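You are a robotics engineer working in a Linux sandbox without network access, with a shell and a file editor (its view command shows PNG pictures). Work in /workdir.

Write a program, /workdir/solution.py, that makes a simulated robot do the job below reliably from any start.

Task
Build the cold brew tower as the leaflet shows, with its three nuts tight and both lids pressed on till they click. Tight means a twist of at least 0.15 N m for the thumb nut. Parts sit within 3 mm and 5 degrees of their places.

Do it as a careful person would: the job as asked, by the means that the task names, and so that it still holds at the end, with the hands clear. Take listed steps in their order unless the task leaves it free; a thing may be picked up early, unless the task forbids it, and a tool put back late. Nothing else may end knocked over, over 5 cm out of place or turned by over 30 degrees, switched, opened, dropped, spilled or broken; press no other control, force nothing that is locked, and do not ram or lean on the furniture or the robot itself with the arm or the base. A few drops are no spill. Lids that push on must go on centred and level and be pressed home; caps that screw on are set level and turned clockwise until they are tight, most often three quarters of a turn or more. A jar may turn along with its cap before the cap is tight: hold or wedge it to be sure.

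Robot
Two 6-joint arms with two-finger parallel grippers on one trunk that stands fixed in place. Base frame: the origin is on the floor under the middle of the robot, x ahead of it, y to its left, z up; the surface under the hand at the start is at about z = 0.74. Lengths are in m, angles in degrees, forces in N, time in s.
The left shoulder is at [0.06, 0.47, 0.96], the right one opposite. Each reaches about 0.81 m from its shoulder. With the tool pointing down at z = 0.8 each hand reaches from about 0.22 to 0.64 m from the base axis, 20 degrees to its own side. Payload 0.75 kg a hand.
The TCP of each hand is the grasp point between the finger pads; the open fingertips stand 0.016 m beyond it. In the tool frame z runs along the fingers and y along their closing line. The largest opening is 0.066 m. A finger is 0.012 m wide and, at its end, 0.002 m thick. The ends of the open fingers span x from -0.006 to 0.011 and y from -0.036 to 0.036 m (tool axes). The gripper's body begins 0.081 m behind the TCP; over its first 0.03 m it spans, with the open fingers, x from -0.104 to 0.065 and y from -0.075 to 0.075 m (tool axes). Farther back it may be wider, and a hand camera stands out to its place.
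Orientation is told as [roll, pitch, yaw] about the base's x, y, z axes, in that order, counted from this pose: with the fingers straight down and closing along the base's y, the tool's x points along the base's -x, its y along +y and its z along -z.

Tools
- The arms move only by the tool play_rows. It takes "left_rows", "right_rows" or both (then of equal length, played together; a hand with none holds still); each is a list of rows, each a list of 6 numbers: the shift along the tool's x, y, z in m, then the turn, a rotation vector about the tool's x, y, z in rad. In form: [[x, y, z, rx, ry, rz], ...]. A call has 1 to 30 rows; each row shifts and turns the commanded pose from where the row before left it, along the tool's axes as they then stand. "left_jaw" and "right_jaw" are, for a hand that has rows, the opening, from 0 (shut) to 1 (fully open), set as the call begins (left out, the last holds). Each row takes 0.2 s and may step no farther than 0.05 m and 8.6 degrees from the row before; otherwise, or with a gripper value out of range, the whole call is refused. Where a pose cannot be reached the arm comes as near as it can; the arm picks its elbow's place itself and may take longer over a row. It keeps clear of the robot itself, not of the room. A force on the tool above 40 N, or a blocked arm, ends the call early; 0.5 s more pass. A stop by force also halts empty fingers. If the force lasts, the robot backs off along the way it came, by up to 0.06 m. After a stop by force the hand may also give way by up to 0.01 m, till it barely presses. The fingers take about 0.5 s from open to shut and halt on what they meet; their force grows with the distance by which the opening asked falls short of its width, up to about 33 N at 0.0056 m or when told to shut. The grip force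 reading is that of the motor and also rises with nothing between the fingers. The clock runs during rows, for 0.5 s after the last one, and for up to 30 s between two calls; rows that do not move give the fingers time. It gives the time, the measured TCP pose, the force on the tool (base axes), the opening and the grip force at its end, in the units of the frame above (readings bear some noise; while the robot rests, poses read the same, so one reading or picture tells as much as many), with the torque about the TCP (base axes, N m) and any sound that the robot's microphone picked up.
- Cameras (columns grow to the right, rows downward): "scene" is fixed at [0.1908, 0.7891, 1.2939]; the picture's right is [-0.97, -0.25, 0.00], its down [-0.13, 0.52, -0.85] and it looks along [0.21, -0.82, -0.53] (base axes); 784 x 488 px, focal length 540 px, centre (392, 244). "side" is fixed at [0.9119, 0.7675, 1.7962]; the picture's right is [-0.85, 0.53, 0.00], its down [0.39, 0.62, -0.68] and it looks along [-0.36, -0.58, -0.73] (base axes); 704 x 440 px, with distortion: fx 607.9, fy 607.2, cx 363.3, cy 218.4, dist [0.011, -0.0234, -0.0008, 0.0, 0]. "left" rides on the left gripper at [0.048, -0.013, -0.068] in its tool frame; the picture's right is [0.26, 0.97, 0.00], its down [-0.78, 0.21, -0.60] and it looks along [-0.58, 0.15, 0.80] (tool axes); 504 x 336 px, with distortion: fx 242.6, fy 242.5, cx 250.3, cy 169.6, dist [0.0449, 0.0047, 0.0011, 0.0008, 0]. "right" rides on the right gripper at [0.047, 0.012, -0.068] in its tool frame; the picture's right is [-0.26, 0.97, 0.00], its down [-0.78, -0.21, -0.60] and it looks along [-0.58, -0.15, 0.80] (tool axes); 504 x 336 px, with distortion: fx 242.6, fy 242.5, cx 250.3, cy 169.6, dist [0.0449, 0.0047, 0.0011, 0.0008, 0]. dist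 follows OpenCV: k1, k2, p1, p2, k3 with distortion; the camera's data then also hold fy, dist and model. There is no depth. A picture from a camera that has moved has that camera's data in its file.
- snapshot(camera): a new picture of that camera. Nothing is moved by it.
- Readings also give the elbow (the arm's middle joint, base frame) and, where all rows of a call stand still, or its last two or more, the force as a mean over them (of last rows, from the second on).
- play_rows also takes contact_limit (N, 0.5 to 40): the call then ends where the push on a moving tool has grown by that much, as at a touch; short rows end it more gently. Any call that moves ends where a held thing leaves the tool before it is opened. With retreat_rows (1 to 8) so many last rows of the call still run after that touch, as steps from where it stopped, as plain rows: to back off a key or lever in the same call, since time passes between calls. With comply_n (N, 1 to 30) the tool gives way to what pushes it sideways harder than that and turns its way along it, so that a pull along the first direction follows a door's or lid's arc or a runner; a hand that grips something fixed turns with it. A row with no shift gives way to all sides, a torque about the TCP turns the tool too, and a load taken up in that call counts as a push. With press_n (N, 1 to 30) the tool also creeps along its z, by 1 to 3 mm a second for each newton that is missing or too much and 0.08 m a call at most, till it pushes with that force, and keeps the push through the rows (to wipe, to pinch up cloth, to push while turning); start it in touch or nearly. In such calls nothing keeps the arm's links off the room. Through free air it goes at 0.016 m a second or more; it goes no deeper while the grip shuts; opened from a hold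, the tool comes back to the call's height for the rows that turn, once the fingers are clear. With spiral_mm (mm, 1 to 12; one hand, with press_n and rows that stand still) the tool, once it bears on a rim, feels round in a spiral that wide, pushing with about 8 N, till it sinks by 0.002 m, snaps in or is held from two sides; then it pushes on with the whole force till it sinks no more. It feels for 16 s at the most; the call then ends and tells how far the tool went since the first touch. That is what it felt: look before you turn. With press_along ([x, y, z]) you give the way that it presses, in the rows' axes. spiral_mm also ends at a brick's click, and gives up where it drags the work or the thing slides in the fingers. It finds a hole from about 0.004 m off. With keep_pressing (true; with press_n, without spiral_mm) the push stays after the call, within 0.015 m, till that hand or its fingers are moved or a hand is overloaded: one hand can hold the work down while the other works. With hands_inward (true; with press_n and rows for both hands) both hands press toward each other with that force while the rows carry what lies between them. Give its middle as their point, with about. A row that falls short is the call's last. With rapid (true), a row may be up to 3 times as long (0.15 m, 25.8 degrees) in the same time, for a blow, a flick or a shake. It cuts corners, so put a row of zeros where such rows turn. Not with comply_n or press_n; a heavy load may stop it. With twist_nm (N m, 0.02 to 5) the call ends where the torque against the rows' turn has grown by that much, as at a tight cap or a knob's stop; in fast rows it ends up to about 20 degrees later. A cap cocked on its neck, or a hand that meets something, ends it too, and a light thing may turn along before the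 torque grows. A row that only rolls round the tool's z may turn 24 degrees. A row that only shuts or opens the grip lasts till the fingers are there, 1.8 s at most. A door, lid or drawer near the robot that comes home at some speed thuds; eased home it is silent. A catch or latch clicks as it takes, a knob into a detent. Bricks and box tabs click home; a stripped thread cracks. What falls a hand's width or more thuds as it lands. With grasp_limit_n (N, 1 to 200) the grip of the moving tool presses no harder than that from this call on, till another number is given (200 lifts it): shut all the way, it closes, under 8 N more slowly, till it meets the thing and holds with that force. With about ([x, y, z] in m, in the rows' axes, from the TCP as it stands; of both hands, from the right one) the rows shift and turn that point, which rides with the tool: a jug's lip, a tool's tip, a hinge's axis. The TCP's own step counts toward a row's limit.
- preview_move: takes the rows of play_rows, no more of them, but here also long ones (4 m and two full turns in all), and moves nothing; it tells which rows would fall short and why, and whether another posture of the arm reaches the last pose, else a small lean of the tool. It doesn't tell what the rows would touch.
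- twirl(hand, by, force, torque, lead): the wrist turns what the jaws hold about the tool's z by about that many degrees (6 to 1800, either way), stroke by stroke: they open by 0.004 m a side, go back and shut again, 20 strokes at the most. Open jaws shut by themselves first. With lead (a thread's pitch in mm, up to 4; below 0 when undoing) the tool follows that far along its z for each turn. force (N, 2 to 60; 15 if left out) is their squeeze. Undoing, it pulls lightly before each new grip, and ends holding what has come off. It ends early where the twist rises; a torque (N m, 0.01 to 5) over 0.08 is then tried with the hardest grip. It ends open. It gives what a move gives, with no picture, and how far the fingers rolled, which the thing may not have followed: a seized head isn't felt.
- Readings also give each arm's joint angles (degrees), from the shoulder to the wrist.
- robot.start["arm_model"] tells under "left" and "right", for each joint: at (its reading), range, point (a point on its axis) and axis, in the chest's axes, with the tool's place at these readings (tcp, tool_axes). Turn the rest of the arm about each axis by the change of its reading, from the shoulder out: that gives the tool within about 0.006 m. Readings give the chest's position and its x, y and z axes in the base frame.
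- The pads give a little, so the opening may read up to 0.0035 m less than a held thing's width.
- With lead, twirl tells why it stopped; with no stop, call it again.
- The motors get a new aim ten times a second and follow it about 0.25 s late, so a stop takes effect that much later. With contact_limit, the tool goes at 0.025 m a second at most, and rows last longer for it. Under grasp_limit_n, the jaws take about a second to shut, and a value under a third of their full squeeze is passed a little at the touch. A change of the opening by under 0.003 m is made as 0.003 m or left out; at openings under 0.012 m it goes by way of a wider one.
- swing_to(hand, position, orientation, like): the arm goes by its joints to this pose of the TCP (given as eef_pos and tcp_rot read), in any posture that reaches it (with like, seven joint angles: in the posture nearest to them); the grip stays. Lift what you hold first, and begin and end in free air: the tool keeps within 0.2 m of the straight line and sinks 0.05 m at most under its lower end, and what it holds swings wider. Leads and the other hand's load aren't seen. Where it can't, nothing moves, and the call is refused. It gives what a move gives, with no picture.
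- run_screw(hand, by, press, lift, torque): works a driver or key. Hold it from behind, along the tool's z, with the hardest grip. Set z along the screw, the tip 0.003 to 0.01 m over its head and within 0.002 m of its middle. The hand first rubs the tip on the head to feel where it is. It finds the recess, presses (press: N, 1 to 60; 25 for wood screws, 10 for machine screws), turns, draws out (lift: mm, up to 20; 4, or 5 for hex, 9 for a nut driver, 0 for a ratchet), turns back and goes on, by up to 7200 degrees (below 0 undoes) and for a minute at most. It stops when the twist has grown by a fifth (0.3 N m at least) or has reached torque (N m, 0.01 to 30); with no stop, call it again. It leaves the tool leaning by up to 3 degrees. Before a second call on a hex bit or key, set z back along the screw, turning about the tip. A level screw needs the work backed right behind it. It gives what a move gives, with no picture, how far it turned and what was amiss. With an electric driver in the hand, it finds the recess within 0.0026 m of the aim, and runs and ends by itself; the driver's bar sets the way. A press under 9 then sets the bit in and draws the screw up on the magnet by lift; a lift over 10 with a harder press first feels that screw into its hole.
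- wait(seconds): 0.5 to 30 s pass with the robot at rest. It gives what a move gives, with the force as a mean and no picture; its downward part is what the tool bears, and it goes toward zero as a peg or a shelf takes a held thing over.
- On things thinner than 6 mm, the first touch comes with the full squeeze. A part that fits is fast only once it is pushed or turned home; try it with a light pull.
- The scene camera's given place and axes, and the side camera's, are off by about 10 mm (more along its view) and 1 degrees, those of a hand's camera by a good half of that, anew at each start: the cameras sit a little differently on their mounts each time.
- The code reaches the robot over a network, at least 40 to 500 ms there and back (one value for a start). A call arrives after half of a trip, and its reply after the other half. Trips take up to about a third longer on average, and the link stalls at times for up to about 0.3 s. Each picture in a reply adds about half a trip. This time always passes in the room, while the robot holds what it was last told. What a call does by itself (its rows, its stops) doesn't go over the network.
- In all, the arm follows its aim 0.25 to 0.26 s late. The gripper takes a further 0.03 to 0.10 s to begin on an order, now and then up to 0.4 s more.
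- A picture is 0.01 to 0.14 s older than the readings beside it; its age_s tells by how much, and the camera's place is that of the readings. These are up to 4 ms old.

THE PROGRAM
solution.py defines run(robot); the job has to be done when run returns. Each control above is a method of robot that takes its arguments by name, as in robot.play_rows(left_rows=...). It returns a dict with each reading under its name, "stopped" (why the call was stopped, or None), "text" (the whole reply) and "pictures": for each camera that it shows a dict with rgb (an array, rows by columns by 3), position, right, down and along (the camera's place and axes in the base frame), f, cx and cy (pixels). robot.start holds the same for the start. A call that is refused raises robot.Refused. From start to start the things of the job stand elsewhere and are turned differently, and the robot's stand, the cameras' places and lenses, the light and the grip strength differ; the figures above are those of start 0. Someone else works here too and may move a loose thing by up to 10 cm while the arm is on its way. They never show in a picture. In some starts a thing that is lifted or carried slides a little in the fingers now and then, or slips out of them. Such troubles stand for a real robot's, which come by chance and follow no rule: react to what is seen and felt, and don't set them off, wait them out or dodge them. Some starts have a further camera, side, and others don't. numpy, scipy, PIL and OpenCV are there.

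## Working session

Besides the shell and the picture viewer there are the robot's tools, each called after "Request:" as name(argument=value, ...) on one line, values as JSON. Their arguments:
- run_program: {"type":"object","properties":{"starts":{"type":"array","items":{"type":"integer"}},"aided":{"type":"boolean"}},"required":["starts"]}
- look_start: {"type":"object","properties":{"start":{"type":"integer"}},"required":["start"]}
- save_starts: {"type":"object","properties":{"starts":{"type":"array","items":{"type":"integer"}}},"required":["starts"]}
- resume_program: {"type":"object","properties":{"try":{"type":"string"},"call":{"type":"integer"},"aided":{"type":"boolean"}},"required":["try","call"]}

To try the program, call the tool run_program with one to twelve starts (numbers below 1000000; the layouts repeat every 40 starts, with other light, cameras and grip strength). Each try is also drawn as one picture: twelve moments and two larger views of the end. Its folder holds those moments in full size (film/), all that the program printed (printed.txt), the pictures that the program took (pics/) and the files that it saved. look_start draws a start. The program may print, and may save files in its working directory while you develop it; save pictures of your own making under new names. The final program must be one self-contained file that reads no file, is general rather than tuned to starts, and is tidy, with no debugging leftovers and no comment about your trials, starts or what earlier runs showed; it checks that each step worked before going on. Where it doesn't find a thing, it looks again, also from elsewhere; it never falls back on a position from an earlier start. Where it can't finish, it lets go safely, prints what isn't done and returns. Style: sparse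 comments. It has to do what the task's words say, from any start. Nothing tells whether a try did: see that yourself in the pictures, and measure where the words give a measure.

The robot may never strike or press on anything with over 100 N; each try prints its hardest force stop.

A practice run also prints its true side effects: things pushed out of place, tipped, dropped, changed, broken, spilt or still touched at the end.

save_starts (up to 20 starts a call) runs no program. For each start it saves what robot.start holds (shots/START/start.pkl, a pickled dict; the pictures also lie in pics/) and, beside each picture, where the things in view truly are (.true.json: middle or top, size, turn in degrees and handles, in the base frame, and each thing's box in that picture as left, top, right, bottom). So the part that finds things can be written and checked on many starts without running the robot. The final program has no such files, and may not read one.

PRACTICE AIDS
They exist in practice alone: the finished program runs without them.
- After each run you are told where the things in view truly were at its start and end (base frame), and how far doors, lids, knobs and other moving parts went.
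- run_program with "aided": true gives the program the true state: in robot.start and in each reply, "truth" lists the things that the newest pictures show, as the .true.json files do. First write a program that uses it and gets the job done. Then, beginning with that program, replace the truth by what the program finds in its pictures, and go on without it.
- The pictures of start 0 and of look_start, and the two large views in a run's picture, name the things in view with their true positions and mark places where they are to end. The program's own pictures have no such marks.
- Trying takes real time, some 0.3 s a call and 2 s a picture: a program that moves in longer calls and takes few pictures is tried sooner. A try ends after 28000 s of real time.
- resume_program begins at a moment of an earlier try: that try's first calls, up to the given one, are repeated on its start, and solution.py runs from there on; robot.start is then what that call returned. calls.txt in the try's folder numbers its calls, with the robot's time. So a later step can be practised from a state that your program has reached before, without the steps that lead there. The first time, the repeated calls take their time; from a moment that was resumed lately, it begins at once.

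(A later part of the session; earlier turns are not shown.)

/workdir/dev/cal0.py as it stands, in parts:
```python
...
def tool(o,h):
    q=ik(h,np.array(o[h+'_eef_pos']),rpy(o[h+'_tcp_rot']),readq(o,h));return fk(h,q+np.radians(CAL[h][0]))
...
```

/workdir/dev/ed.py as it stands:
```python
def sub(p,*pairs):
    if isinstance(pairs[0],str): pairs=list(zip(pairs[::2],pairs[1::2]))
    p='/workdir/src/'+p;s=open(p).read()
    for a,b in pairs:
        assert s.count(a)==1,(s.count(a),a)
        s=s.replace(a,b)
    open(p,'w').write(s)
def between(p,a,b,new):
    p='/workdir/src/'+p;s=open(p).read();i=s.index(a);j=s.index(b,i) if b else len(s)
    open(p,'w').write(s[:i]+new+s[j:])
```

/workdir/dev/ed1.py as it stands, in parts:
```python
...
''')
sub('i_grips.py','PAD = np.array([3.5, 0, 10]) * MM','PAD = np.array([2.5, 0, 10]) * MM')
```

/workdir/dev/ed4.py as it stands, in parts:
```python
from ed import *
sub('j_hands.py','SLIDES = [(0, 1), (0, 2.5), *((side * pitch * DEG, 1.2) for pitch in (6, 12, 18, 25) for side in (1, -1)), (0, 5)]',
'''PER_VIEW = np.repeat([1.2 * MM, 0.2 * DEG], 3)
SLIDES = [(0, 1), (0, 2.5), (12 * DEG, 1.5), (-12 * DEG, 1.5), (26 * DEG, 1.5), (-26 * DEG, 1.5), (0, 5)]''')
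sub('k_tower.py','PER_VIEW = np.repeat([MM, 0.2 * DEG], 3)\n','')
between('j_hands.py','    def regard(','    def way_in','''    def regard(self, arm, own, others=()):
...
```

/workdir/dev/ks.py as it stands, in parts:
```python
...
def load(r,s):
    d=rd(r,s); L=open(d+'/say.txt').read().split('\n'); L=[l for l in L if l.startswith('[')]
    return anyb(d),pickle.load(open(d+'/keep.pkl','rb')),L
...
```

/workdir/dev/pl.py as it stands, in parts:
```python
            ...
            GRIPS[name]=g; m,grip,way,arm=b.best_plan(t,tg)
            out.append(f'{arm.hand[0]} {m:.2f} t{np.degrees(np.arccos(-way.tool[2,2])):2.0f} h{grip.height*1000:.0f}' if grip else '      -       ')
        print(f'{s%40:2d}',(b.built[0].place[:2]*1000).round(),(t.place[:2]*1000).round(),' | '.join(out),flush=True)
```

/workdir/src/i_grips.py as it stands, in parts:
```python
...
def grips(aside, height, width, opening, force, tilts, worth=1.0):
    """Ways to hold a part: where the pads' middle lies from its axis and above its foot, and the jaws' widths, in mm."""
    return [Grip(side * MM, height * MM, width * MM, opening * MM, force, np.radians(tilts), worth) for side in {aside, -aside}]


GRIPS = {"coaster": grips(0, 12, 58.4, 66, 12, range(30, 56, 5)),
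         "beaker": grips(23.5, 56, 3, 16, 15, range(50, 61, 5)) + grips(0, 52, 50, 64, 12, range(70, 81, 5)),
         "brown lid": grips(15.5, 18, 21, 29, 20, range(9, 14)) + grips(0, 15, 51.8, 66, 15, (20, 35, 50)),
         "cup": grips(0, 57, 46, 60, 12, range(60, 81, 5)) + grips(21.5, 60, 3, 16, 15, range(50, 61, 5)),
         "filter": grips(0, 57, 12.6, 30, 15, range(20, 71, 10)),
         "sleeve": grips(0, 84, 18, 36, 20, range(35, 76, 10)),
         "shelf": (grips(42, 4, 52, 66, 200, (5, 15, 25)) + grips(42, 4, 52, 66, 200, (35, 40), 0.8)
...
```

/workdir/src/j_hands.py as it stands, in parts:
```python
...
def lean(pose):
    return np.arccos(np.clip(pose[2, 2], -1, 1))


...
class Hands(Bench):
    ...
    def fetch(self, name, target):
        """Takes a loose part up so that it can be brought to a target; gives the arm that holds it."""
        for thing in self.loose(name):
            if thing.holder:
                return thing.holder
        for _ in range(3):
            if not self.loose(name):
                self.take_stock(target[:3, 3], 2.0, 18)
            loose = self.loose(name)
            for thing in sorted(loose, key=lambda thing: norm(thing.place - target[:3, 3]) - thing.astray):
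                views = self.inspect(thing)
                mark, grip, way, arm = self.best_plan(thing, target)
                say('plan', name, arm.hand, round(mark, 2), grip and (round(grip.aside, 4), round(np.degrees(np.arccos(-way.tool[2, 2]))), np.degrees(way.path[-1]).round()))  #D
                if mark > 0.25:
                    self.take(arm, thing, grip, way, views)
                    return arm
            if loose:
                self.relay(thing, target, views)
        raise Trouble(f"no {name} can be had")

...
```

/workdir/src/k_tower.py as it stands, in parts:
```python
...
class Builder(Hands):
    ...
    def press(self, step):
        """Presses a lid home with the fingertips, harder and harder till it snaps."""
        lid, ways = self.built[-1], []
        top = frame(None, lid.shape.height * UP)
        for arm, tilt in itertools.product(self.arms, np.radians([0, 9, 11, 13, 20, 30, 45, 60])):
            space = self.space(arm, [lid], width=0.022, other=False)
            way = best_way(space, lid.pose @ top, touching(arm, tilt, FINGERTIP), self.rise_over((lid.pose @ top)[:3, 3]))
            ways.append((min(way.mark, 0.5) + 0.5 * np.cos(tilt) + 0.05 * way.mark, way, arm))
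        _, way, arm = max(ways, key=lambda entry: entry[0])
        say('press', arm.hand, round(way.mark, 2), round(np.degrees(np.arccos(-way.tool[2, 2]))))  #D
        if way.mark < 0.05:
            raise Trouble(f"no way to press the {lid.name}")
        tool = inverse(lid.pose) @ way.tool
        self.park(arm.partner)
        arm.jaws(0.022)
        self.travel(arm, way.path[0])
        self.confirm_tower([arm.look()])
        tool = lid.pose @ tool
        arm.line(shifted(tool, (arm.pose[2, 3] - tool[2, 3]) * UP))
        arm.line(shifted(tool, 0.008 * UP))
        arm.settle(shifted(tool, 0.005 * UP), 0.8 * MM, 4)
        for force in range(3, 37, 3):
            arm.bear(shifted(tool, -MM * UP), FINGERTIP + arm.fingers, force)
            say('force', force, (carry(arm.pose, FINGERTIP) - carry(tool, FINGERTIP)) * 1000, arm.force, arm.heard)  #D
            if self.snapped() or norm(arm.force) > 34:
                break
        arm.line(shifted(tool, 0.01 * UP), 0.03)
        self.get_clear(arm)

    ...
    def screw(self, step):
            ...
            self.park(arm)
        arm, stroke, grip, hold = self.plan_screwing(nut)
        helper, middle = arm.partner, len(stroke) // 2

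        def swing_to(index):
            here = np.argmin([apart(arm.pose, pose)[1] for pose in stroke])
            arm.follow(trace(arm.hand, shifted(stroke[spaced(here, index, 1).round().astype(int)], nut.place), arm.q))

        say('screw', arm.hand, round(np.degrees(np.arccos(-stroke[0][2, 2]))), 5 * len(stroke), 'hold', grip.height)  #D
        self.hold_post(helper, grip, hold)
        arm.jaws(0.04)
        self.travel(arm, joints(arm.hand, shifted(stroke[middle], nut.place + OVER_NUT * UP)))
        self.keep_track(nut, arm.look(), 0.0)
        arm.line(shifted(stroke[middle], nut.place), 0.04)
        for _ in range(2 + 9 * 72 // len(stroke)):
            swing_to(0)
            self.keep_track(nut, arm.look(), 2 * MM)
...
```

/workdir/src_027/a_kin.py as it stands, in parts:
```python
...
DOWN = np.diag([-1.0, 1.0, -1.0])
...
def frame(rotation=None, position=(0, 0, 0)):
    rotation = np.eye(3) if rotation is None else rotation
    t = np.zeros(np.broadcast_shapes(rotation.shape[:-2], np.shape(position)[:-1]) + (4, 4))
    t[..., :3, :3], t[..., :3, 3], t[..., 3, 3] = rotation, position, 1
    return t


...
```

```bash
cd /workdir; cat dev/ks.py; grep -n "inspect shelf\|last look" runs/027_start66/say.txt | head -20; python3 - <<'E'
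import json,glob
f=sorted(glob.glob('/workdir/shots/0/pics/*.true.json'))
print(f)
for t in json.load(open(f[0])) if f else []: print(t)
E
```

```text
# ks.py RUN:START:CALL[:tag[:views]] ... [opts]  : shows the KEEP entries made at those calls
from kv import *
import functools
@functools.cache
def load(r,s):
    d=rd(r,s); L=open(d+'/say.txt').read().split('\n'); L=[l for l in L if l.startswith('[')]
    return anyb(d),pickle.load(open(d+'/keep.pkl','rb')),L
def at(r,s,call,tag=None):
    b,K,L=load(r,s); return [(b,e) for e in K if L[e[0]-1].startswith(f'[{call} ') and (not tag or e[1]==tag)]
if __name__=='__main__':
    opts=dict(x.split('=') for x in sys.argv[1:] if '=' in x); ims=[];labs=[]
    for x in sys.argv[1:]:
        if '=' in x: continue
        r,s,call,*rest=x.split(':'); tag=rest[0] if rest else None
        for b,e in at(r,s,call,tag)[:1 if tag else None]:
            V,T,O=entry(b,e)
            for k,v in enumerate(V):
                if len(rest)>1 and str(k) not in rest[1]: continue
                if 'full' in opts:
                    im=np.ascontiguousarray(gam(np.ascontiguousarray(v.rgb[...,::-1]),.7))
                    if 'bare' not in opts:
                        for t,col in zip(T,itertools.cycle([(0,255,0),(255,0,255)])):
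                            for p in v.project(carry(t.seen_in(v),outline(t,v,T+O)[0])): cv2.circle(im,(int(p[0]*8),int(p[1]*8)),5,col,-1,cv2.LINE_AA,3)
                    ims.append(np.ascontiguousarray(im[::-1,::-1]))
                else: ims.append(overlay(v,[] if 'bare' in opts else T,T[0],size=int(opts.get('size',300)),zoom=float(opts['zoom']) if 'zoom' in opts else None,others=T+O))
                labs.append(f'{s}:{call}.{k} {e[1]} {v.arm.hand[0]}')
    mont(ims,int(opts.get('cols',min(len(ims),3 if 'full' in opts else 4))),'/workdir/pics/m.png',labs)
15:[142 295 359] last look 0.7 201.0 0.9 [0.64 0.09 0.65]
34:[201 422 476] last look 0.46 78.0 0.91 [-0.16 -1.83  1.12]
59:[258 525 570] last look 0.97 139.0 1.18 [-0.06 -0.03 -0.04]
106:[382 797 912] last look 0.77 63.0 1.05 [ 0.1  -0.03  0.02]
132:[439 905 1029] last look 0.77 61.0 1.01 [0.05 0.1  0.06]
158:[493 1010 1142] last look 0.74 61.0 1.04 [-0.07  0.07  0.67]
183:[542 1100 1241] inspect shelf 1.22 [0.42 0.35 0.14] [396.28 103.39 755.75]
185:[547 1114 1253] last look 0.61 88.0 1.12 [ 0.01 -0.02  0.01]
['/workdir/shots/0/pics/000_left.true.json', '/workdir/shots/0/pics/000_right.true.json', '/workdir/shots/0/pics/000_scene.true.json', '/workdir/shots/0/pics/000_side.true.json']
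time_s
things
```

```bash
cd /workdir/dev; python3 ks.py 27:66:542:inspect 27:66:547:last 27:68:864:inspect 27:68:869:last full=1 bare=1 cols=3; python3 - <<'E'
import json,glob
f=sorted(glob.glob('/workdir/shots/0/pics/*scene.true.json'))
for t in json.load(open(f[0]))['things']: print({k:v for k,v in t.items() if k!='box'})
E
```

```text
{'name': 'tower base', 'centre': [0.48, -0.045, 0.858], 'size': [0.15, 0.15, 0.235], 'yaw': 57.0, 'tilt': 0, 'foot_top_z': [0.74, 0.975]}
{'name': 'bamboo sleeve', 'centre': [0.549, 0.37, 0.792], 'size': [0.018, 0.017, 0.095], 'yaw': 92.0, 'tilt': 0, 'foot_top_z': [0.745, 0.84]}
{'name': 'bamboo sleeve', 'centre': [0.551, 0.32, 0.792], 'size': [0.018, 0.017, 0.095], 'yaw': 92.0, 'tilt': 0, 'foot_top_z': [0.745, 0.84]}
{'name': 'bamboo sleeve', 'centre': [0.552, 0.27, 0.792], 'size': [0.018, 0.017, 0.095], 'yaw': 92.0, 'tilt': 0, 'foot_top_z': [0.745, 0.84]}
{'name': 'bamboo sleeve', 'centre': [0.554, 0.22, 0.792], 'size': [0.018, 0.017, 0.095], 'yaw': 92.0, 'tilt': 0, 'foot_top_z': [0.745, 0.84]}
{'name': 'bamboo sleeve', 'centre': [0.556, 0.17, 0.792], 'size': [0.018, 0.017, 0.095], 'yaw': 92.0, 'tilt': 0, 'foot_top_z': [0.745, 0.84]}
{'name': 'bamboo sleeve', 'centre': [0.557, 0.121, 0.792], 'size': [0.018, 0.017, 0.095], 'yaw': 92.0, 'tilt': 0, 'foot_top_z': [0.745, 0.84]}
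{'name': 'round shelf', 'centre': [0.344, 0.318, 0.759], 'size': [0.136, 0.136, 0.008], 'yaw': -88.0, 'tilt': 0, 'foot_top_z': [0.755, 0.763]}
{'name': 'round shelf', 'centre': [0.349, 0.16, 0.759], 'size': [0.136, 0.136, 0.008], 'yaw': -88.0, 'tilt': 0, 'foot_top_z': [0.755, 0.763]}
{'name': 'cork coaster', 'centre': [0.312, -0.262, 0.751], 'size': [0.058, 0.058, 0.013], 'yaw': 90.0, 'tilt': 0, 'foot_top_z': [0.745, 0.758]}
{'name': 'coffee beaker', 'centre': [0.549, -0.254, 0.775], 'size': [0.05, 0.05, 0.06], 'yaw': 72.0, 'tilt': 0, 'foot_top_z': [0.745, 0.805]}
{'name': 'narrow brew cup', 'centre': [0.541, -0.387, 0.777], 'size': [0.046, 0.046, 0.064], 'yaw': -105.0, 'tilt': 0, 'foot_top_z': [0.745, 0.809]}
{'name': 'filter disc', 'centre': [0.416, -0.327, 0.776], 'size': [0.037, 0.037, 0.062], 'yaw': -153.0, 'tilt': 0, 'foot_top_z': [0.745, 0.806]}
{'name': 'wide water tank', 'centre': [0.563, -0.563, 0.776], 'size': [0.058, 0.058, 0.072], 'yaw': -40.0, 'tilt': 0, 'foot_top_z': [0.74, 0.812]}
{'name': 'drip needle', 'centre': [0.431, -0.461, 0.789], 'size': [0.016, 0.016, 0.089], 'yaw': 90.0, 'tilt': 2, 'foot_top_z': [0.745, 0.834]}
{'name': 'thumb nut', 'centre': [0.471, 0.323, 0.754], 'size': [0.025, 0.025, 0.018], 'yaw': 92.0, 'tilt': 0, 'foot_top_z': [0.745, 0.763]}
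```

View /workdir/pics/m.png

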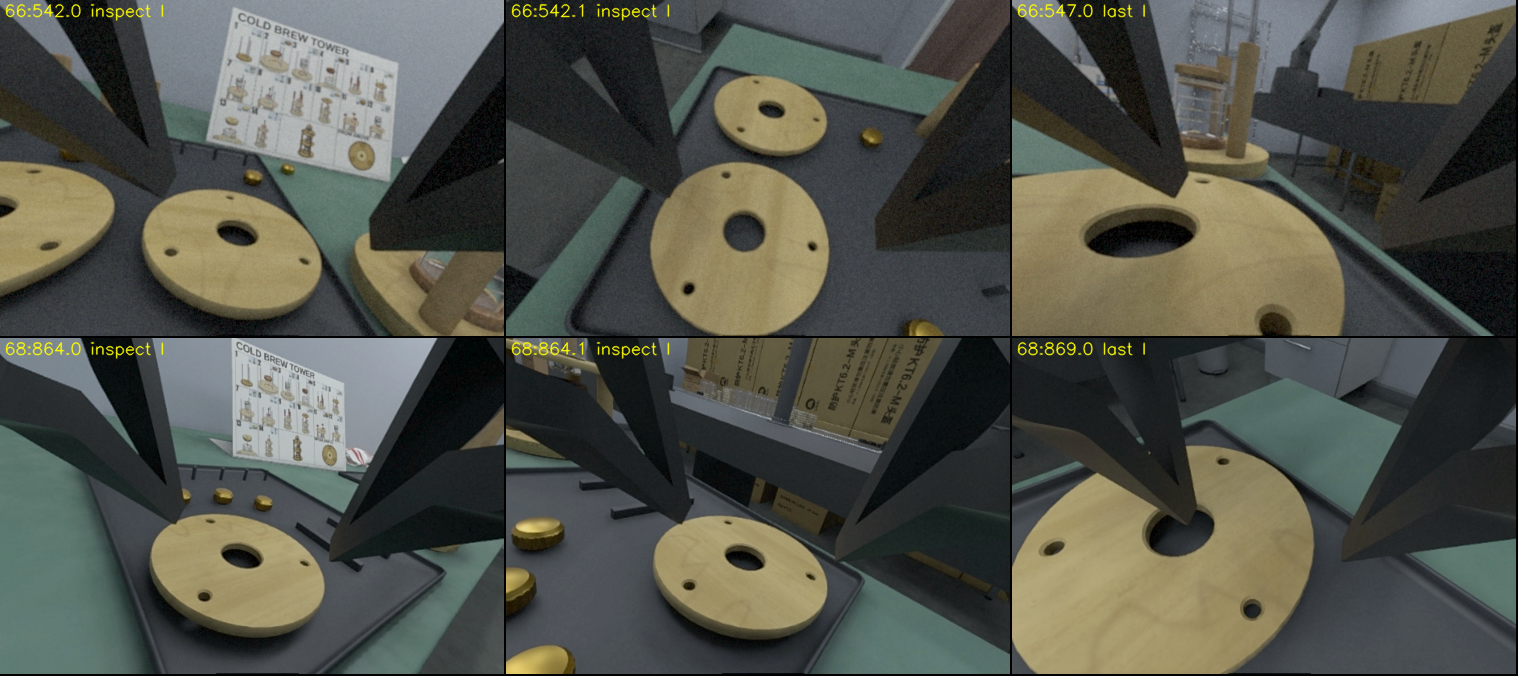

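```bash
cd /workdir; for s in 63 64 65 66 67 68 69 70 71 72 73 74; do echo "== $s"; awk '/\] plan (beaker|cup)/{p=1} p&&/plan|reach|grip|TROUBLE|in hand/{print substr($0,1,150)} /in hand|TROUBLE/{p=0}' runs/027_start$s/say.txt | sed 's/array//' ; done
```

```text
== 63
[265 526 579] plan beaker right 1.28 (0.0, 80, ([ 30.,  48., 110.,   7., -59.,  -3.]))
[275 543 589] reach [ 0.76 -0.1   0.74] [-3.2 -1.3  3. ]
[276 545 591] grip 48.7 [ 1.16  0.23 -0.9 ]
[278 547 594] in hand 1 [0.87] 0.91 [537.] pad [ 1.5  -1.04  1.58] foot [ 0.04 -1.38  1.59] [-0.06  1.71  0.32] 48.7 arms [0. 0. 0.]
[728 1466 1674] plan cup right 1.28 (0.0, 75, ([ 28.,  54.,  88.,  73., -59., -38.]))
[739 1484 1686] reach [-0.18 -0.19 -0.34] [-4.5 -2.5  3.4]
[740 1486 1687] grip 45.6 [0.69 0.74 0.31]
[742 1489 1691] in hand 1 [1.19] 1.22 [399.] pad [ 0.4  -0.46  0.78] foot [ 0.18 -0.76  0.78] [ 0.11  0.04 -0.36] 45.3 arms [0. 0. 0.]
== 64
[201 420 499] plan beaker right 1.29 (0.0, 75, ([ 43.,  44., 118.,  29., -58.,  -9.]))
[210 433 507] reach [-0.33  1.06  0.78] [-3.5 -1.4  3.3]
[211 434 507] reach [0.05 0.69 1.13] [0.8 0.7 2. ]
[212 436 509] grip 48.7 [ 0.18 -0.22  0.81]
[214 438 513] in hand 1 [1.08] 1.11 [543.] pad [-1.74 -0.62  0.49] foot [-2.04 -0.02  0.48] [-0.17  0.12  0.72] 48.7 arms [0. 0. 0.]
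[648 1219 1424] plan cup right 1.25 (0.0, 75, ([  1.,  60.,  73., -84., -61.,  49.]))
[660 1240 1440] reach [-0.4   0.29  1.73] [-5.9  0.4  2.8]
[661 1241 1440] reach [ 0.3  -0.29  1.03] [-3.9  0.   0.9]
[662 1243 1442] grip 45.2 [0.72 0.34 0.05]
[664 1245 1445] in hand 1 [1.16] 1.2 [436.] pad [-0.1  -1.16  1.3 ] foot [-1.82  0.04  1.29] [-0.55 -0.41  2.08] 45.2 arms [0. 0. 0.]
== 65
[616 1326 1269] plan beaker right 1.24 (0.0235, 60, ([ 42.,  58.,  65., -74.,  55., 112.]))
[622 1338 1278] reach [1.25 1.37 4.69] [-5.3 -4.6  4.7]
[623 1340 1280] reach [1.49 1.69 4.06] [1.2 2.1 6. ]
[624 1341 1283] reach [1.16 0.55 4.05] [-5.2 -3.4  5.9]
[626 1343 1288] grip 4.8 [1.87 2.21 3.49]
[628 1346 1293] in hand 1 [0.82] 0.86 [394.] pad [ 0.6   1.13 -1.2 ] foot [ 4.93  1.39 -1.77] [-0.98 -3.59  1.56] 3.2 arms [0. 0. 0.]
[1300 2513 2610] plan cup right 1.24 (0.0215, 60, ([ 27.,  46.,  91.,  75., -35., -50.]))
[1311 2534 2623] reach [1.65 0.63 4.88] [-5.1 -1.7  4. ]
[1312 2535 2624] reach [1.78 1.07 4.12] [1.9 0.8 5.3]
[1313 2536 2626] reach [1.81 1.86 4.1 ] [-1.3  0.1  8. ]
[1319 2543 2633] reach [1.61 0.01 3.73] [-4.8 -2.   5.6]
[1320 2545 2636] reach [1.82 0.23 3.72] [2.  0.7 5.7]
[1321 2546 2638] reach [1.76 0.6  3.69] [1.1 0.9 5.4]
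[1323 2548 2642] grip 6.1 [0.88 1.34 2.25]
[1325 2551 2647] in hand 1 [0.99] 1.04 [332.] pad [-0.91  1.37 -1.48] foot [ 4.27 -0.57 -0.98] [ 0.61 -4.99 -0.54] 5.1 arms [0. 0. 0.]
== 66
[195 412 469] plan beaker right 1.29 (0.0, 75, ([ 32.,  47., 104.,  61., -59., -25.]))
[205 428 479] reach [-0.46 -0.96  0.79] [-2.9 -1.2  3.2]
[206 429 479] reach [-0.44 -0.98  0.76] [-4.3 -3.6  2.9]
[207 430 480] reach [0.29 0.06 0.94] [-2.8 -1.6  2.1]
[208 432 482] grip 49.3 [ 0.1   0.06 -0.29]
[210 434 485] in hand 1 [1.07] 1.1 [432.] pad [-0.91  0.1  -1.12] foot [-1.09  0.8  -1.11] [-0.16  0.41  0.63] 49.3 arms [0. 0. 0.]
== 67
[261 581 645] plan beaker right 1.29 (0.0, 80, ([ -32.,   58.,   83.,   64.,   98., -145.]))
[269 596 655] reach [-0.01 -0.91  0.95] [-4.2  2.4  3.3]
[270 597 656] grip 56.6 [ 0.23 -1.35  0.14]
[271 598 657] TROUBLE Trouble("the beaker wasn't caught")
[317 694 745] plan beaker right 1.22 (-0.0235, 60, ([  -3.,   57.,   68.,   79.,   48., -111.]))
[327 712 757] reach [ 1.84 -1.31  5.81] [-8.1  0.6  5.9]
[328 713 758] reach [ 1.34 -0.35  5.75] [-6.5 -0.3  5.5]
[329 714 759] reach [ 1.69 -0.65  5.77] [-4.6 -1.2  7.4]
[336 722 765] reach [ 3.13 -1.78  5.38] [-7.1 -0.7  6.6]
[337 723 766] reach [ 2.13 -1.03  5.31] [-1.1 -1.3  6.7]
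[338 724 767] reach [ 2.05 -0.71  5.21] [-2.5 -0.9  9.4]
[339 725 768] TROUBLE Trouble("the beaker wasn't caught")
[353 758 795] plan beaker right 1.21 (-0.0235, 60, ([ 19.,  46.,  92.,  64., -30., -44.]))
[363 776 808] reach [1.78 0.67 4.77] [-4.3 -0.9  4.4]
[364 778 809] reach [1.86 0.2  4.62] [1.3 0.4 3.8]
[365 779 810] reach [1.89 0.49 4.72] [-1.9 -0.5  8. ]
[372 787 817] reach [ 1.42 -0.52  4.52] [-5.1 -1.5  5.5]
[373 788 818] reach [1.89 0.04 4.42] [-3.3 -0.4  3.8]
[374 789 819] reach [ 1.19 -0.59  4.29] [0.4 0.2 7. ]
[376 791 821] grip 5.1 [0.85 0.69 3.42]
[378 794 825] in hand 1 [0.99] 1.03 [275.] pad [ 1.7  -1.18 -2.47] foot [ 5.71 -1.77 -2.01] [ 0.31 -3.54  0.51] 3.1 arms [0. 0. 0.]
[910 1701 1902] plan cup right 1.33 (0.0, 80, ([ 19.,  46., 116.,  -5., -62.,   2.]))
[919 1717 1911] reach [0.43 0.97 0.96] [-3.3 -1.   3.5]
[920 1718 1912] reach [0.1  1.22 0.84] [0.9 0.5 1.5]
[921 1719 1912] reach [ 0.03  0.02 -1.04] [ 2.5 -0.2 -4.1]
[922 1720 1913] grip 45.2 [-0.02 -0.17 -0.72]
[924 1723 1917] in hand 1 [1.22] 1.25 [406.] pad [1.56 0.59 0.69] foot [1.5  1.41 0.7 ] [-0.14 -0.29  0.79] 45.2 arms [0. 0. 0.]
== 68
[205 437 502] plan beaker right 1.27 (0.0, 75, ([ 47.,  57.,  81., -76.,  82., 137.]))
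[213 454 511] reach [0.37 0.55 0.02] [-4.7 -3.6  3. ]
[214 455 513] grip 49.3 [ 1.64  1.57 -0.04]
[216 458 517] in hand 1 [1.06] 1.1 [486.] pad [ 2.28  0.05 -0.2 ] foot [ 1.   -0.7  -0.21] [ 0.38  0.33 -1.55] 49.1 arms [0. 0. 0.]
[568 1135 1283] plan cup right 1.25 (0.0, 75, ([  -9.,   61.,   70.,   61.,   99., -136.]))
[576 1150 1293] reach [ 0.83 -0.08  0.39] [-6.8  2.1  2.1]
[577 1152 1295] grip 45.1 [ 1.09 -0.09 -0.64]
[579 1154 1299] in hand 1 [1.1] 1.13 [375.] pad [-0.32  1.38  0.67] foot [-0.26  0.32  0.65] [-0.07  1.05  0.27] 45.1 arms [0. 0. 0.]
== 69
[229 523 569] plan beaker right 1.28 (0.0, 80, ([ 18.,  53.,  97.,  16., -51.,  -8.]))
[240 543 582] reach [-0.3  -0.13  0.18] [-4.7 -0.1  3.2]
[241 546 584] grip 49.5 [ 0.73  0.18 -0.69]
[243 549 588] in hand 1 [1.17] 1.2 [482.] pad [-1.08 -0.32 -0.31] foot [-1.11 -0.44 -0.31] [ 0.03  0.04 -0.13] 49.5 arms [0. 0. 0.]
[902 1842 2068] plan cup right 1.25 (0.0, 75, ([   6.,   58.,   76.,   88.,   71., -132.]))
[909 1859 2082] reach [ 1.71  0.2  -0.09] [1.9 0.5 0.6]
[910 1861 2082] reach [-0.95  0.24 -1.25] [ 6.7  0.7 -4.7]
[911 1862 2083] reach [-0.13  0.12  0.29] [-0.4  0.  -1.6]
[912 1864 2085] grip 45.2 [1.25 0.32 1.71]
[914 1867 2088] in hand 1 [1.] 1.03 [352.] pad [0.73 1.05 0.58] foot [0.25 0.74 0.57] [-0.12  0.36  0.42] 45.2 arms [0. 0. 0.]
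== 70
[216 476 526] plan beaker right 1.3 (0.0, 80, ([ 43.,  51.,  99.,  57., -62., -25.]))
[226 495 537] reach [-0.2   0.66 -0.8 ] [-3.2 -2.2  4.1]
[227 497 539] grip 49.3 [ 0.14  1.5  -0.83]
[229 500 543] in hand 1 [0.83] 0.86 [499.] pad [-1.38  0.02  1.57] foot [-3.04  0.05  1.68] [ 0.03  1.95 -0.16] 49.3 arms [0. 0. 0.]
== 71
[214 488 539] plan beaker right 1.27 (0.0, 75, ([  6.,  55.,  88., -43., -45.,  25.]))
[226 510 551] reach [ 0.46 -0.03  1.51] [-4.4 -0.1  2.9]
[227 512 552] grip 49.7 [-0.12  1.07  0.49]
[229 515 556] in hand 1 [1.27] 1.3 [509.] pad [1.83 2.11 0.61] foot [1.47 1.96 0.56] [-0.1   0.43  0.07] 49.7 arms [0. 0. 0.]
[663 1434 1571] plan cup right 1.27 (0.0, 75, ([ 11.,  58.,  80., -56., -44.,  36.]))
[671 1450 1582] reach [-0.11  1.42  1.02] [-4.9 -0.3  4. ]
[672 1452 1583] reach [-2.04 -0.07 -2.05] [ 3.2  0.6 -2.1]
[673 1453 1584] reach [-0.03  0.4  -0.11] [-5.  -0.7  1.6]
[674 1455 1586] grip 45.0 [ 1.25 -0.19  1.38]
[676 1458 1590] in hand 1 [1.19] 1.23 [395.] pad [2.38 1.71 0.62] foot [1.92 2.1  0.62] [-0.09  0.01  0.62] 45.0 arms [0. 0. 0.]
== 72
[199 415 482] plan beaker right 1.29 (0.0, 80, ([ 31.,  47., 115.,  21., -63.,  -7.]))
[211 435 493] reach [ 1.73 -0.1   0.17] [-0.8 -0.8  4.3]
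[212 436 494] reach [ 0.11 -0.2  -1.39] [ 2.7  1.4 -4.3]
[213 439 496] grip 48.8 [-0.09 -0.96 -1.04]
[215 441 499] in hand 1 [1.01] 1.04 [513.] pad [-1.71 -0.43  1.46] foot [-2.11 -0.6   1.49] [ 0.01  0.51 -0.1 ] 48.8 arms [0. 0. 0.]
[657 1317 1516] plan cup right 1.29 (0.0, 80, ([ 33.,  49., 107.,  57., -66., -20.]))
[668 1336 1529] reach [0.65 0.08 0.81] [-0.9 -2.   2.7]
[669 1338 1531] grip 45.1 [0.87 0.36 0.32]
[671 1340 1536] in hand 1 [1.26] 1.29 [397.] pad [-1.22 -0.13  1.67] foot [-1.22 -0.2   1.67] [-0.01 -0.02 -0.07] 45.1 arms [0. 0. 0.]
== 73
[199 387 474] plan beaker right 1.24 (0.0, 75, ([ 10.,  54.,  89., -86., -68.,  39.]))
[210 403 484] reach [ 0.47 -0.19  0.71] [-4.1 -0.4  3.3]
[211 405 486] grip 49.8 [0.47 1.41 0.76]
[213 408 490] in hand 1 [1.15] 1.17 [517.] pad [0.11 0.17 0.77] foot [-0.44 -0.4   0.8 ] [-0.14  0.7   0.53] 49.8 arms [0. 0. 0.]
[883 1630 2159] plan cup right 1.29 (0.0, 80, ([ 24.,  52., 100.,  22., -54., -10.]))
[894 1648 2170] reach [ 0.65 -0.27  0.9 ] [-3.6 -1.6  2.8]
[895 1649 2171] grip 45.2 [0.72 1.77 1.63]
[897 1652 2174] in hand 1 [1.13] 1.16 [404.] pad [-0.6  -0.38  1.86] foot [-1.47 -0.59  1.89] [ 0.01  0.91 -0.11] 45.2 arms [0. 0. 0.]
== 74
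[202 409 482] plan beaker right 1.29 (0.0, 80, ([ 39.,  55.,  91.,  29., -49., -16.]))
[212 425 492] reach [ 1.27 -1.36  1.27] [-2.5 -1.8  3.2]
[213 426 492] reach [-1.13 -1.7  -1.35] [1.4 1.1 0.2]
[214 427 493] reach [-0.63 -0.67 -0.13] [-4.4 -2.7  4. ]
[215 429 495] grip 49.4 [-0.39  0.9   0.47]
[217 431 498] in hand 1 [0.93] 0.97 [507.] pad [-1.71  0.17 -0.52] foot [-5.75 -0.44 -0.01] [-0.11  4.41  0.72] 49.4 arms [0. 0. 0.]
[584 1120 1320] plan cup right 1.21 (0.0215, 60, ([ 18.,  60.,  61.,  86.,  20., -98.]))
[593 1134 1330] reach [2.16 0.38 4.36] [-4.1 -2.   4.7]
[594 1135 1331] reach [0.96 1.78 4.16] [ 2.2 -0.2  2.4]
[595 1136 1332] reach [1.7  0.43 4.01] [-1.9 -1.   8. ]
[601 1142 1337] reach [1.54 0.38 4.69] [-5.4 -1.6  5.5]
[602 1143 1338] reach [2.04 0.49 4.58] [ 2.7 -0.1  4.3]
[603 1144 1339] reach [1.56 0.56 4.57] [-0.7  0.   6.1]
[605 1146 1341] grip 5.3 [1.31 1.06 3.53]
[607 1149 1345] in hand 1 [1.22] 1.26 [325.] pad [-1.61 -0.18  0.09] foot [2.57 2.34 0.16] [ 0.81 -4.55 -0.55] 4.6 arms [0. 0. 0.]
```

```bash
cd /workdir/dev; cat > e1.py <<'E'
from ed import *
sub('j_hands.py', "np.degrees(np.arccos(-way.tool[2, 2]))), np.degrees(way.path", "np.degrees(lean(way.tool @ frame(DOWN)))), round(grip.height, 4), np.degrees(way.path")
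sub('k_tower.py', "round(np.degrees(np.arccos(-way.tool[2, 2]))))  #D", "round(np.degrees(lean(way.tool @ frame(DOWN)))))  #D",
    "round(np.degrees(np.arccos(-stroke[0][2, 2]))), 5 * len", "round(np.degrees(lean(stroke[0] @ frame(DOWN)))), 5 * len")
between('i_grips.py', 'GRIPS = {', '         "brown lid"', '''GRIPS = {"coaster": grips(0, 12, 58.4, 66, 12, range(30, 56, 5)),
         "beaker": (grips(0, 52, 50, 64, 12, range(70, 81, 5)) + grips(23.5, 58.5, 3, 16, 15, (40, 45, 50), 0.55)
                    + grips(23.5, 60.5, 3, 16, 15, (55, 60), 0.45)),
''')
between('i_grips.py', '         "cup":', '         "filter"', '''         "cup": (grips(0, 57, 46, 60, 12, range(60, 81, 5)) + grips(21.5, 62.5, 3, 16, 15, (40, 45, 50), 0.55)
                 + grips(21.5, 64.5, 3, 16, 15, (55, 60), 0.45)),
''')
between('i_grips.py', '         "sleeve":', '         "nut"', '''         "sleeve": grips(0, 74, 18, 36, 20, range(35, 76, 10)) + grips(0, 84, 18, 36, 20, range(35, 76, 10), 0.8),
         "shelf": (grips(42, 1.5, 52, 66, 200, (5, 15, 22, 28)) + grips(42, 4, 52, 66, 200, (3, 35), 0.75)
                   + grips(42, 8.5, 52, 66, 200, (5, 20, 35), 0.4)),
''')
E
python3 e1.py; sed -i "s/np.degrees(np.arccos(-way.tool\[2,2\]))/np.degrees(lean(way.tool@frame(DOWN)))/" pl.py; export OMP_NUM_THREADS=1; (python3 pl.py 1 > /tmp/p1.txt; python3 pl.py 7 > /tmp/p7.txt; python3 pl.py 3 > /tmp/p3.txt;  python3 pl.py 5 > /tmp/p5.txt) & (python3 pl.py 6 > /tmp/p6.txt;  python3 pl.py 12 > /tmp/p12.txt); wait; paste /tmp/p1.txt <(cut -d']' -f3 /tmp/p7.txt) <(cut -d']' -f3 /tmp/p3.txt) <(cut -d']' -f3 /tmp/p5.txt) <(cut -d']' -f3 /tmp/p6.txt) <(cut -d']' -f3 /tmp/p12.txt)
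```

```text
 0 [335. -20.] [ 551. -251.] r 1.29 t80 h52	 r 1.25 t80 h57	 l 1.20 t55 h74	 l 1.19 t45 h74	 l 1.21 t 5 h2	 l 1.32 t 5 h2
 2 [370. -20.] [ 592. -185.] r 1.20 t75 h52	 r 1.33 t80 h57	 l 1.20 t55 h74	 l 1.20 t55 h74	 l 0.79 t 5 h2	 l 1.29 t 5 h2
 4 [335. -20.] [ 670. -282.] r 1.28 t75 h52	 r 1.34 t80 h57	 l 1.20 t55 h74	 l 1.19 t45 h74	 l 1.23 t 5 h2	 l 1.33 t 5 h2
 6 [335. -20.] [ 521. -197.] r 1.33 t80 h52	 r 1.33 t80 h57	 l 1.20 t55 h74	 l 1.19 t45 h74	 l 1.22 t 5 h2	 l 1.35 t 5 h2
 8 [360.  65.] [ 588. -113.] r 1.24 t80 h52	 r 1.28 t80 h57	 l 1.21 t55 h74	 l 1.21 t55 h74	 l 1.24 t 5 h2	 l 1.33 t 5 h2
 9 [365. -20.] [ 720. -297.] r 1.26 t75 h52	 r 1.21 t70 h57	 l 1.20 t55 h74	 l 1.20 t55 h74	 l 0.97 t 5 h2	 l 1.34 t15 h2
10 [335. -85.] [ 512. -330.] r 1.30 t75 h52	 r 1.35 t80 h57	 r 1.21 t55 h74	 l 1.13 t55 h74	 r 0.58 t35 h4	 l 0.54 t35 h8
12 [335. -20.] [ 553. -210.] r 1.27 t75 h52	 r 1.33 t80 h57	 l 1.20 t55 h74	 l 1.19 t45 h74	 l 1.22 t 5 h2	 l 1.34 t 5 h2
13 [360. -60.] [ 593. -333.] r 1.31 t80 h52	 r 1.34 t80 h57	 l 1.19 t55 h74	 l 1.20 t55 h74	 l 0.58 t35 h4	 l 1.32 t22 h2
14 [ 335. -125.] [ 570. -365.] r 1.26 t75 h52	 r 1.29 t80 h57	 r 1.21 t55 h74	 l 1.00 t65 h74	 r 0.84 t 5 h2	 l 1.00 t35 h4
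15 [360. -75.] [ 697. -341.] r 1.09 t70 h52	 r 1.29 t80 h57	 l 1.19 t55 h74	 l 1.18 t65 h74	 l 0.56 t35 h4	 l 1.32 t28 h2
16 [335. -20.] [ 569. -276.] r 1.32 t80 h52	 r 1.32 t80 h57	 l 1.20 t55 h74	 l 1.19 t45 h74	 l 1.22 t 5 h2	 l 1.34 t 5 h2
17 [360. -20.] [ 578. -259.] r 1.28 t75 h52	 r 1.27 t75 h57	 l 1.20 t55 h74	 l 1.20 t55 h74	 l 1.07 t 5 h2	 l 1.31 t 5 h2
18 [360. -20.] [ 596. -250.] r 1.08 t70 h52	 r 1.00 t65 h57	 l 1.20 t55 h74	 l 1.20 t55 h74	 l 1.07 t 5 h2	 l 1.33 t15 h2
19 [335. -20.] [ 512. -175.] r 1.27 t75 h52	 r 1.28 t80 h57	 l 1.20 t55 h74	 l 1.19 t45 h74	 l 1.22 t 5 h2	 l 1.34 t 5 h2
20 [360. -20.] [ 565. -234.] r 1.28 t80 h52	 r 1.31 t80 h57	 l 1.20 t55 h74	 l 1.20 t55 h74	 l 1.07 t 5 h2	 l 1.32 t15 h2
21 [335. -60.] [ 528. -276.] r 1.28 t75 h52	 r 1.30 t80 h57	 l 1.19 t55 h74	 l 1.14 t55 h74	 l 0.58 t35 h4	 l 1.32 t22 h2
22 [335. -20.] [ 673. -321.] r 1.26 t75 h52	 r 1.33 t80 h57	 l 1.20 t55 h74	 l 1.19 t45 h74	 l 1.22 t 5 h2	 l 1.35 t 5 h2
23 [335. -20.] [212.  36.] l 0.54 t60 h60	 r 1.29 t80 h57	 l 1.20 t55 h74	 l 1.19 t45 h74	 l 1.22 t 5 h2	 l 1.34 t 5 h2
24 [335. -20.] [ 508. -171.] r 1.28 t80 h52	 r 1.25 t75 h57	 l 1.20 t55 h74	 l 1.19 t45 h74	 l 1.22 t 5 h2	 l 1.33 t 5 h2
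25 [360. -20.] [ 619. -209.] r 1.28 t75 h52	 r 1.13 t65 h57	 l 1.20 t55 h74	 l 1.20 t55 h74	 l 1.07 t 5 h2	 l 1.29 t 5 h2
26 [360. -75.] [ 594. -317.] r 1.30 t75 h52	 r 1.33 t80 h57	 l 1.19 t55 h74	 l 1.18 t65 h74	 l 0.56 t35 h4	 l 1.31 t28 h2
27 [335. -20.] [ 486. -512.] r 1.28 t75 h52	 r 1.34 t80 h57	 l 1.20 t55 h74	 l 1.19 t45 h74	 l 1.22 t 5 h2	 l 1.33 t 5 h2
28 [335. -20.] [ 529. -268.] r 1.28 t75 h52	 r 1.25 t75 h57	 l 1.20 t55 h74	 l 1.19 t45 h74	 l 1.22 t 5 h2	 l 1.33 t 5 h2
29 [335. -20.] [ 666. -316.] r 1.31 t80 h52	 r 1.28 t80 h57	 l 1.20 t55 h74	 l 1.19 t45 h74	 l 1.21 t 5 h2	 l 1.33 t 5 h2
30 [370. -20.] [ 574. -205.] r 1.30 t80 h52	 r 1.31 t80 h57	 l 1.20 t55 h74	 l 1.20 t55 h74	 l 0.71 t 5 h2	 l 1.34 t15 h2
31 [335. -15.] [ 686. -302.] r 1.28 t75 h52	 r 1.29 t80 h57	 l 1.20 t55 h74	 l 1.19 t45 h74	 l 1.23 t 5 h2	 l 1.32 t 5 h2
32 [335. -20.] [ 564. -245.] r 1.31 t80 h52	 r 1.29 t80 h57	 l 1.20 t55 h74	 l 1.19 t45 h74	 l 1.22 t 5 h2	 l 1.34 t 5 h2
33 [335. -20.] [ 532. -187.] r 1.25 t75 h52	 r 1.31 t80 h57	 l 1.20 t55 h74	 l 1.19 t45 h74	 l 1.22 t 5 h2	 l 1.31 t 5 h2
34 [360.   0.] [ 599. -124.] r 1.32 t80 h52	 r 1.24 t75 h57	 l 1.20 t55 h74	 l 1.20 t55 h74	 l 1.23 t 5 h2	 l 1.32 t 5 h2
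```

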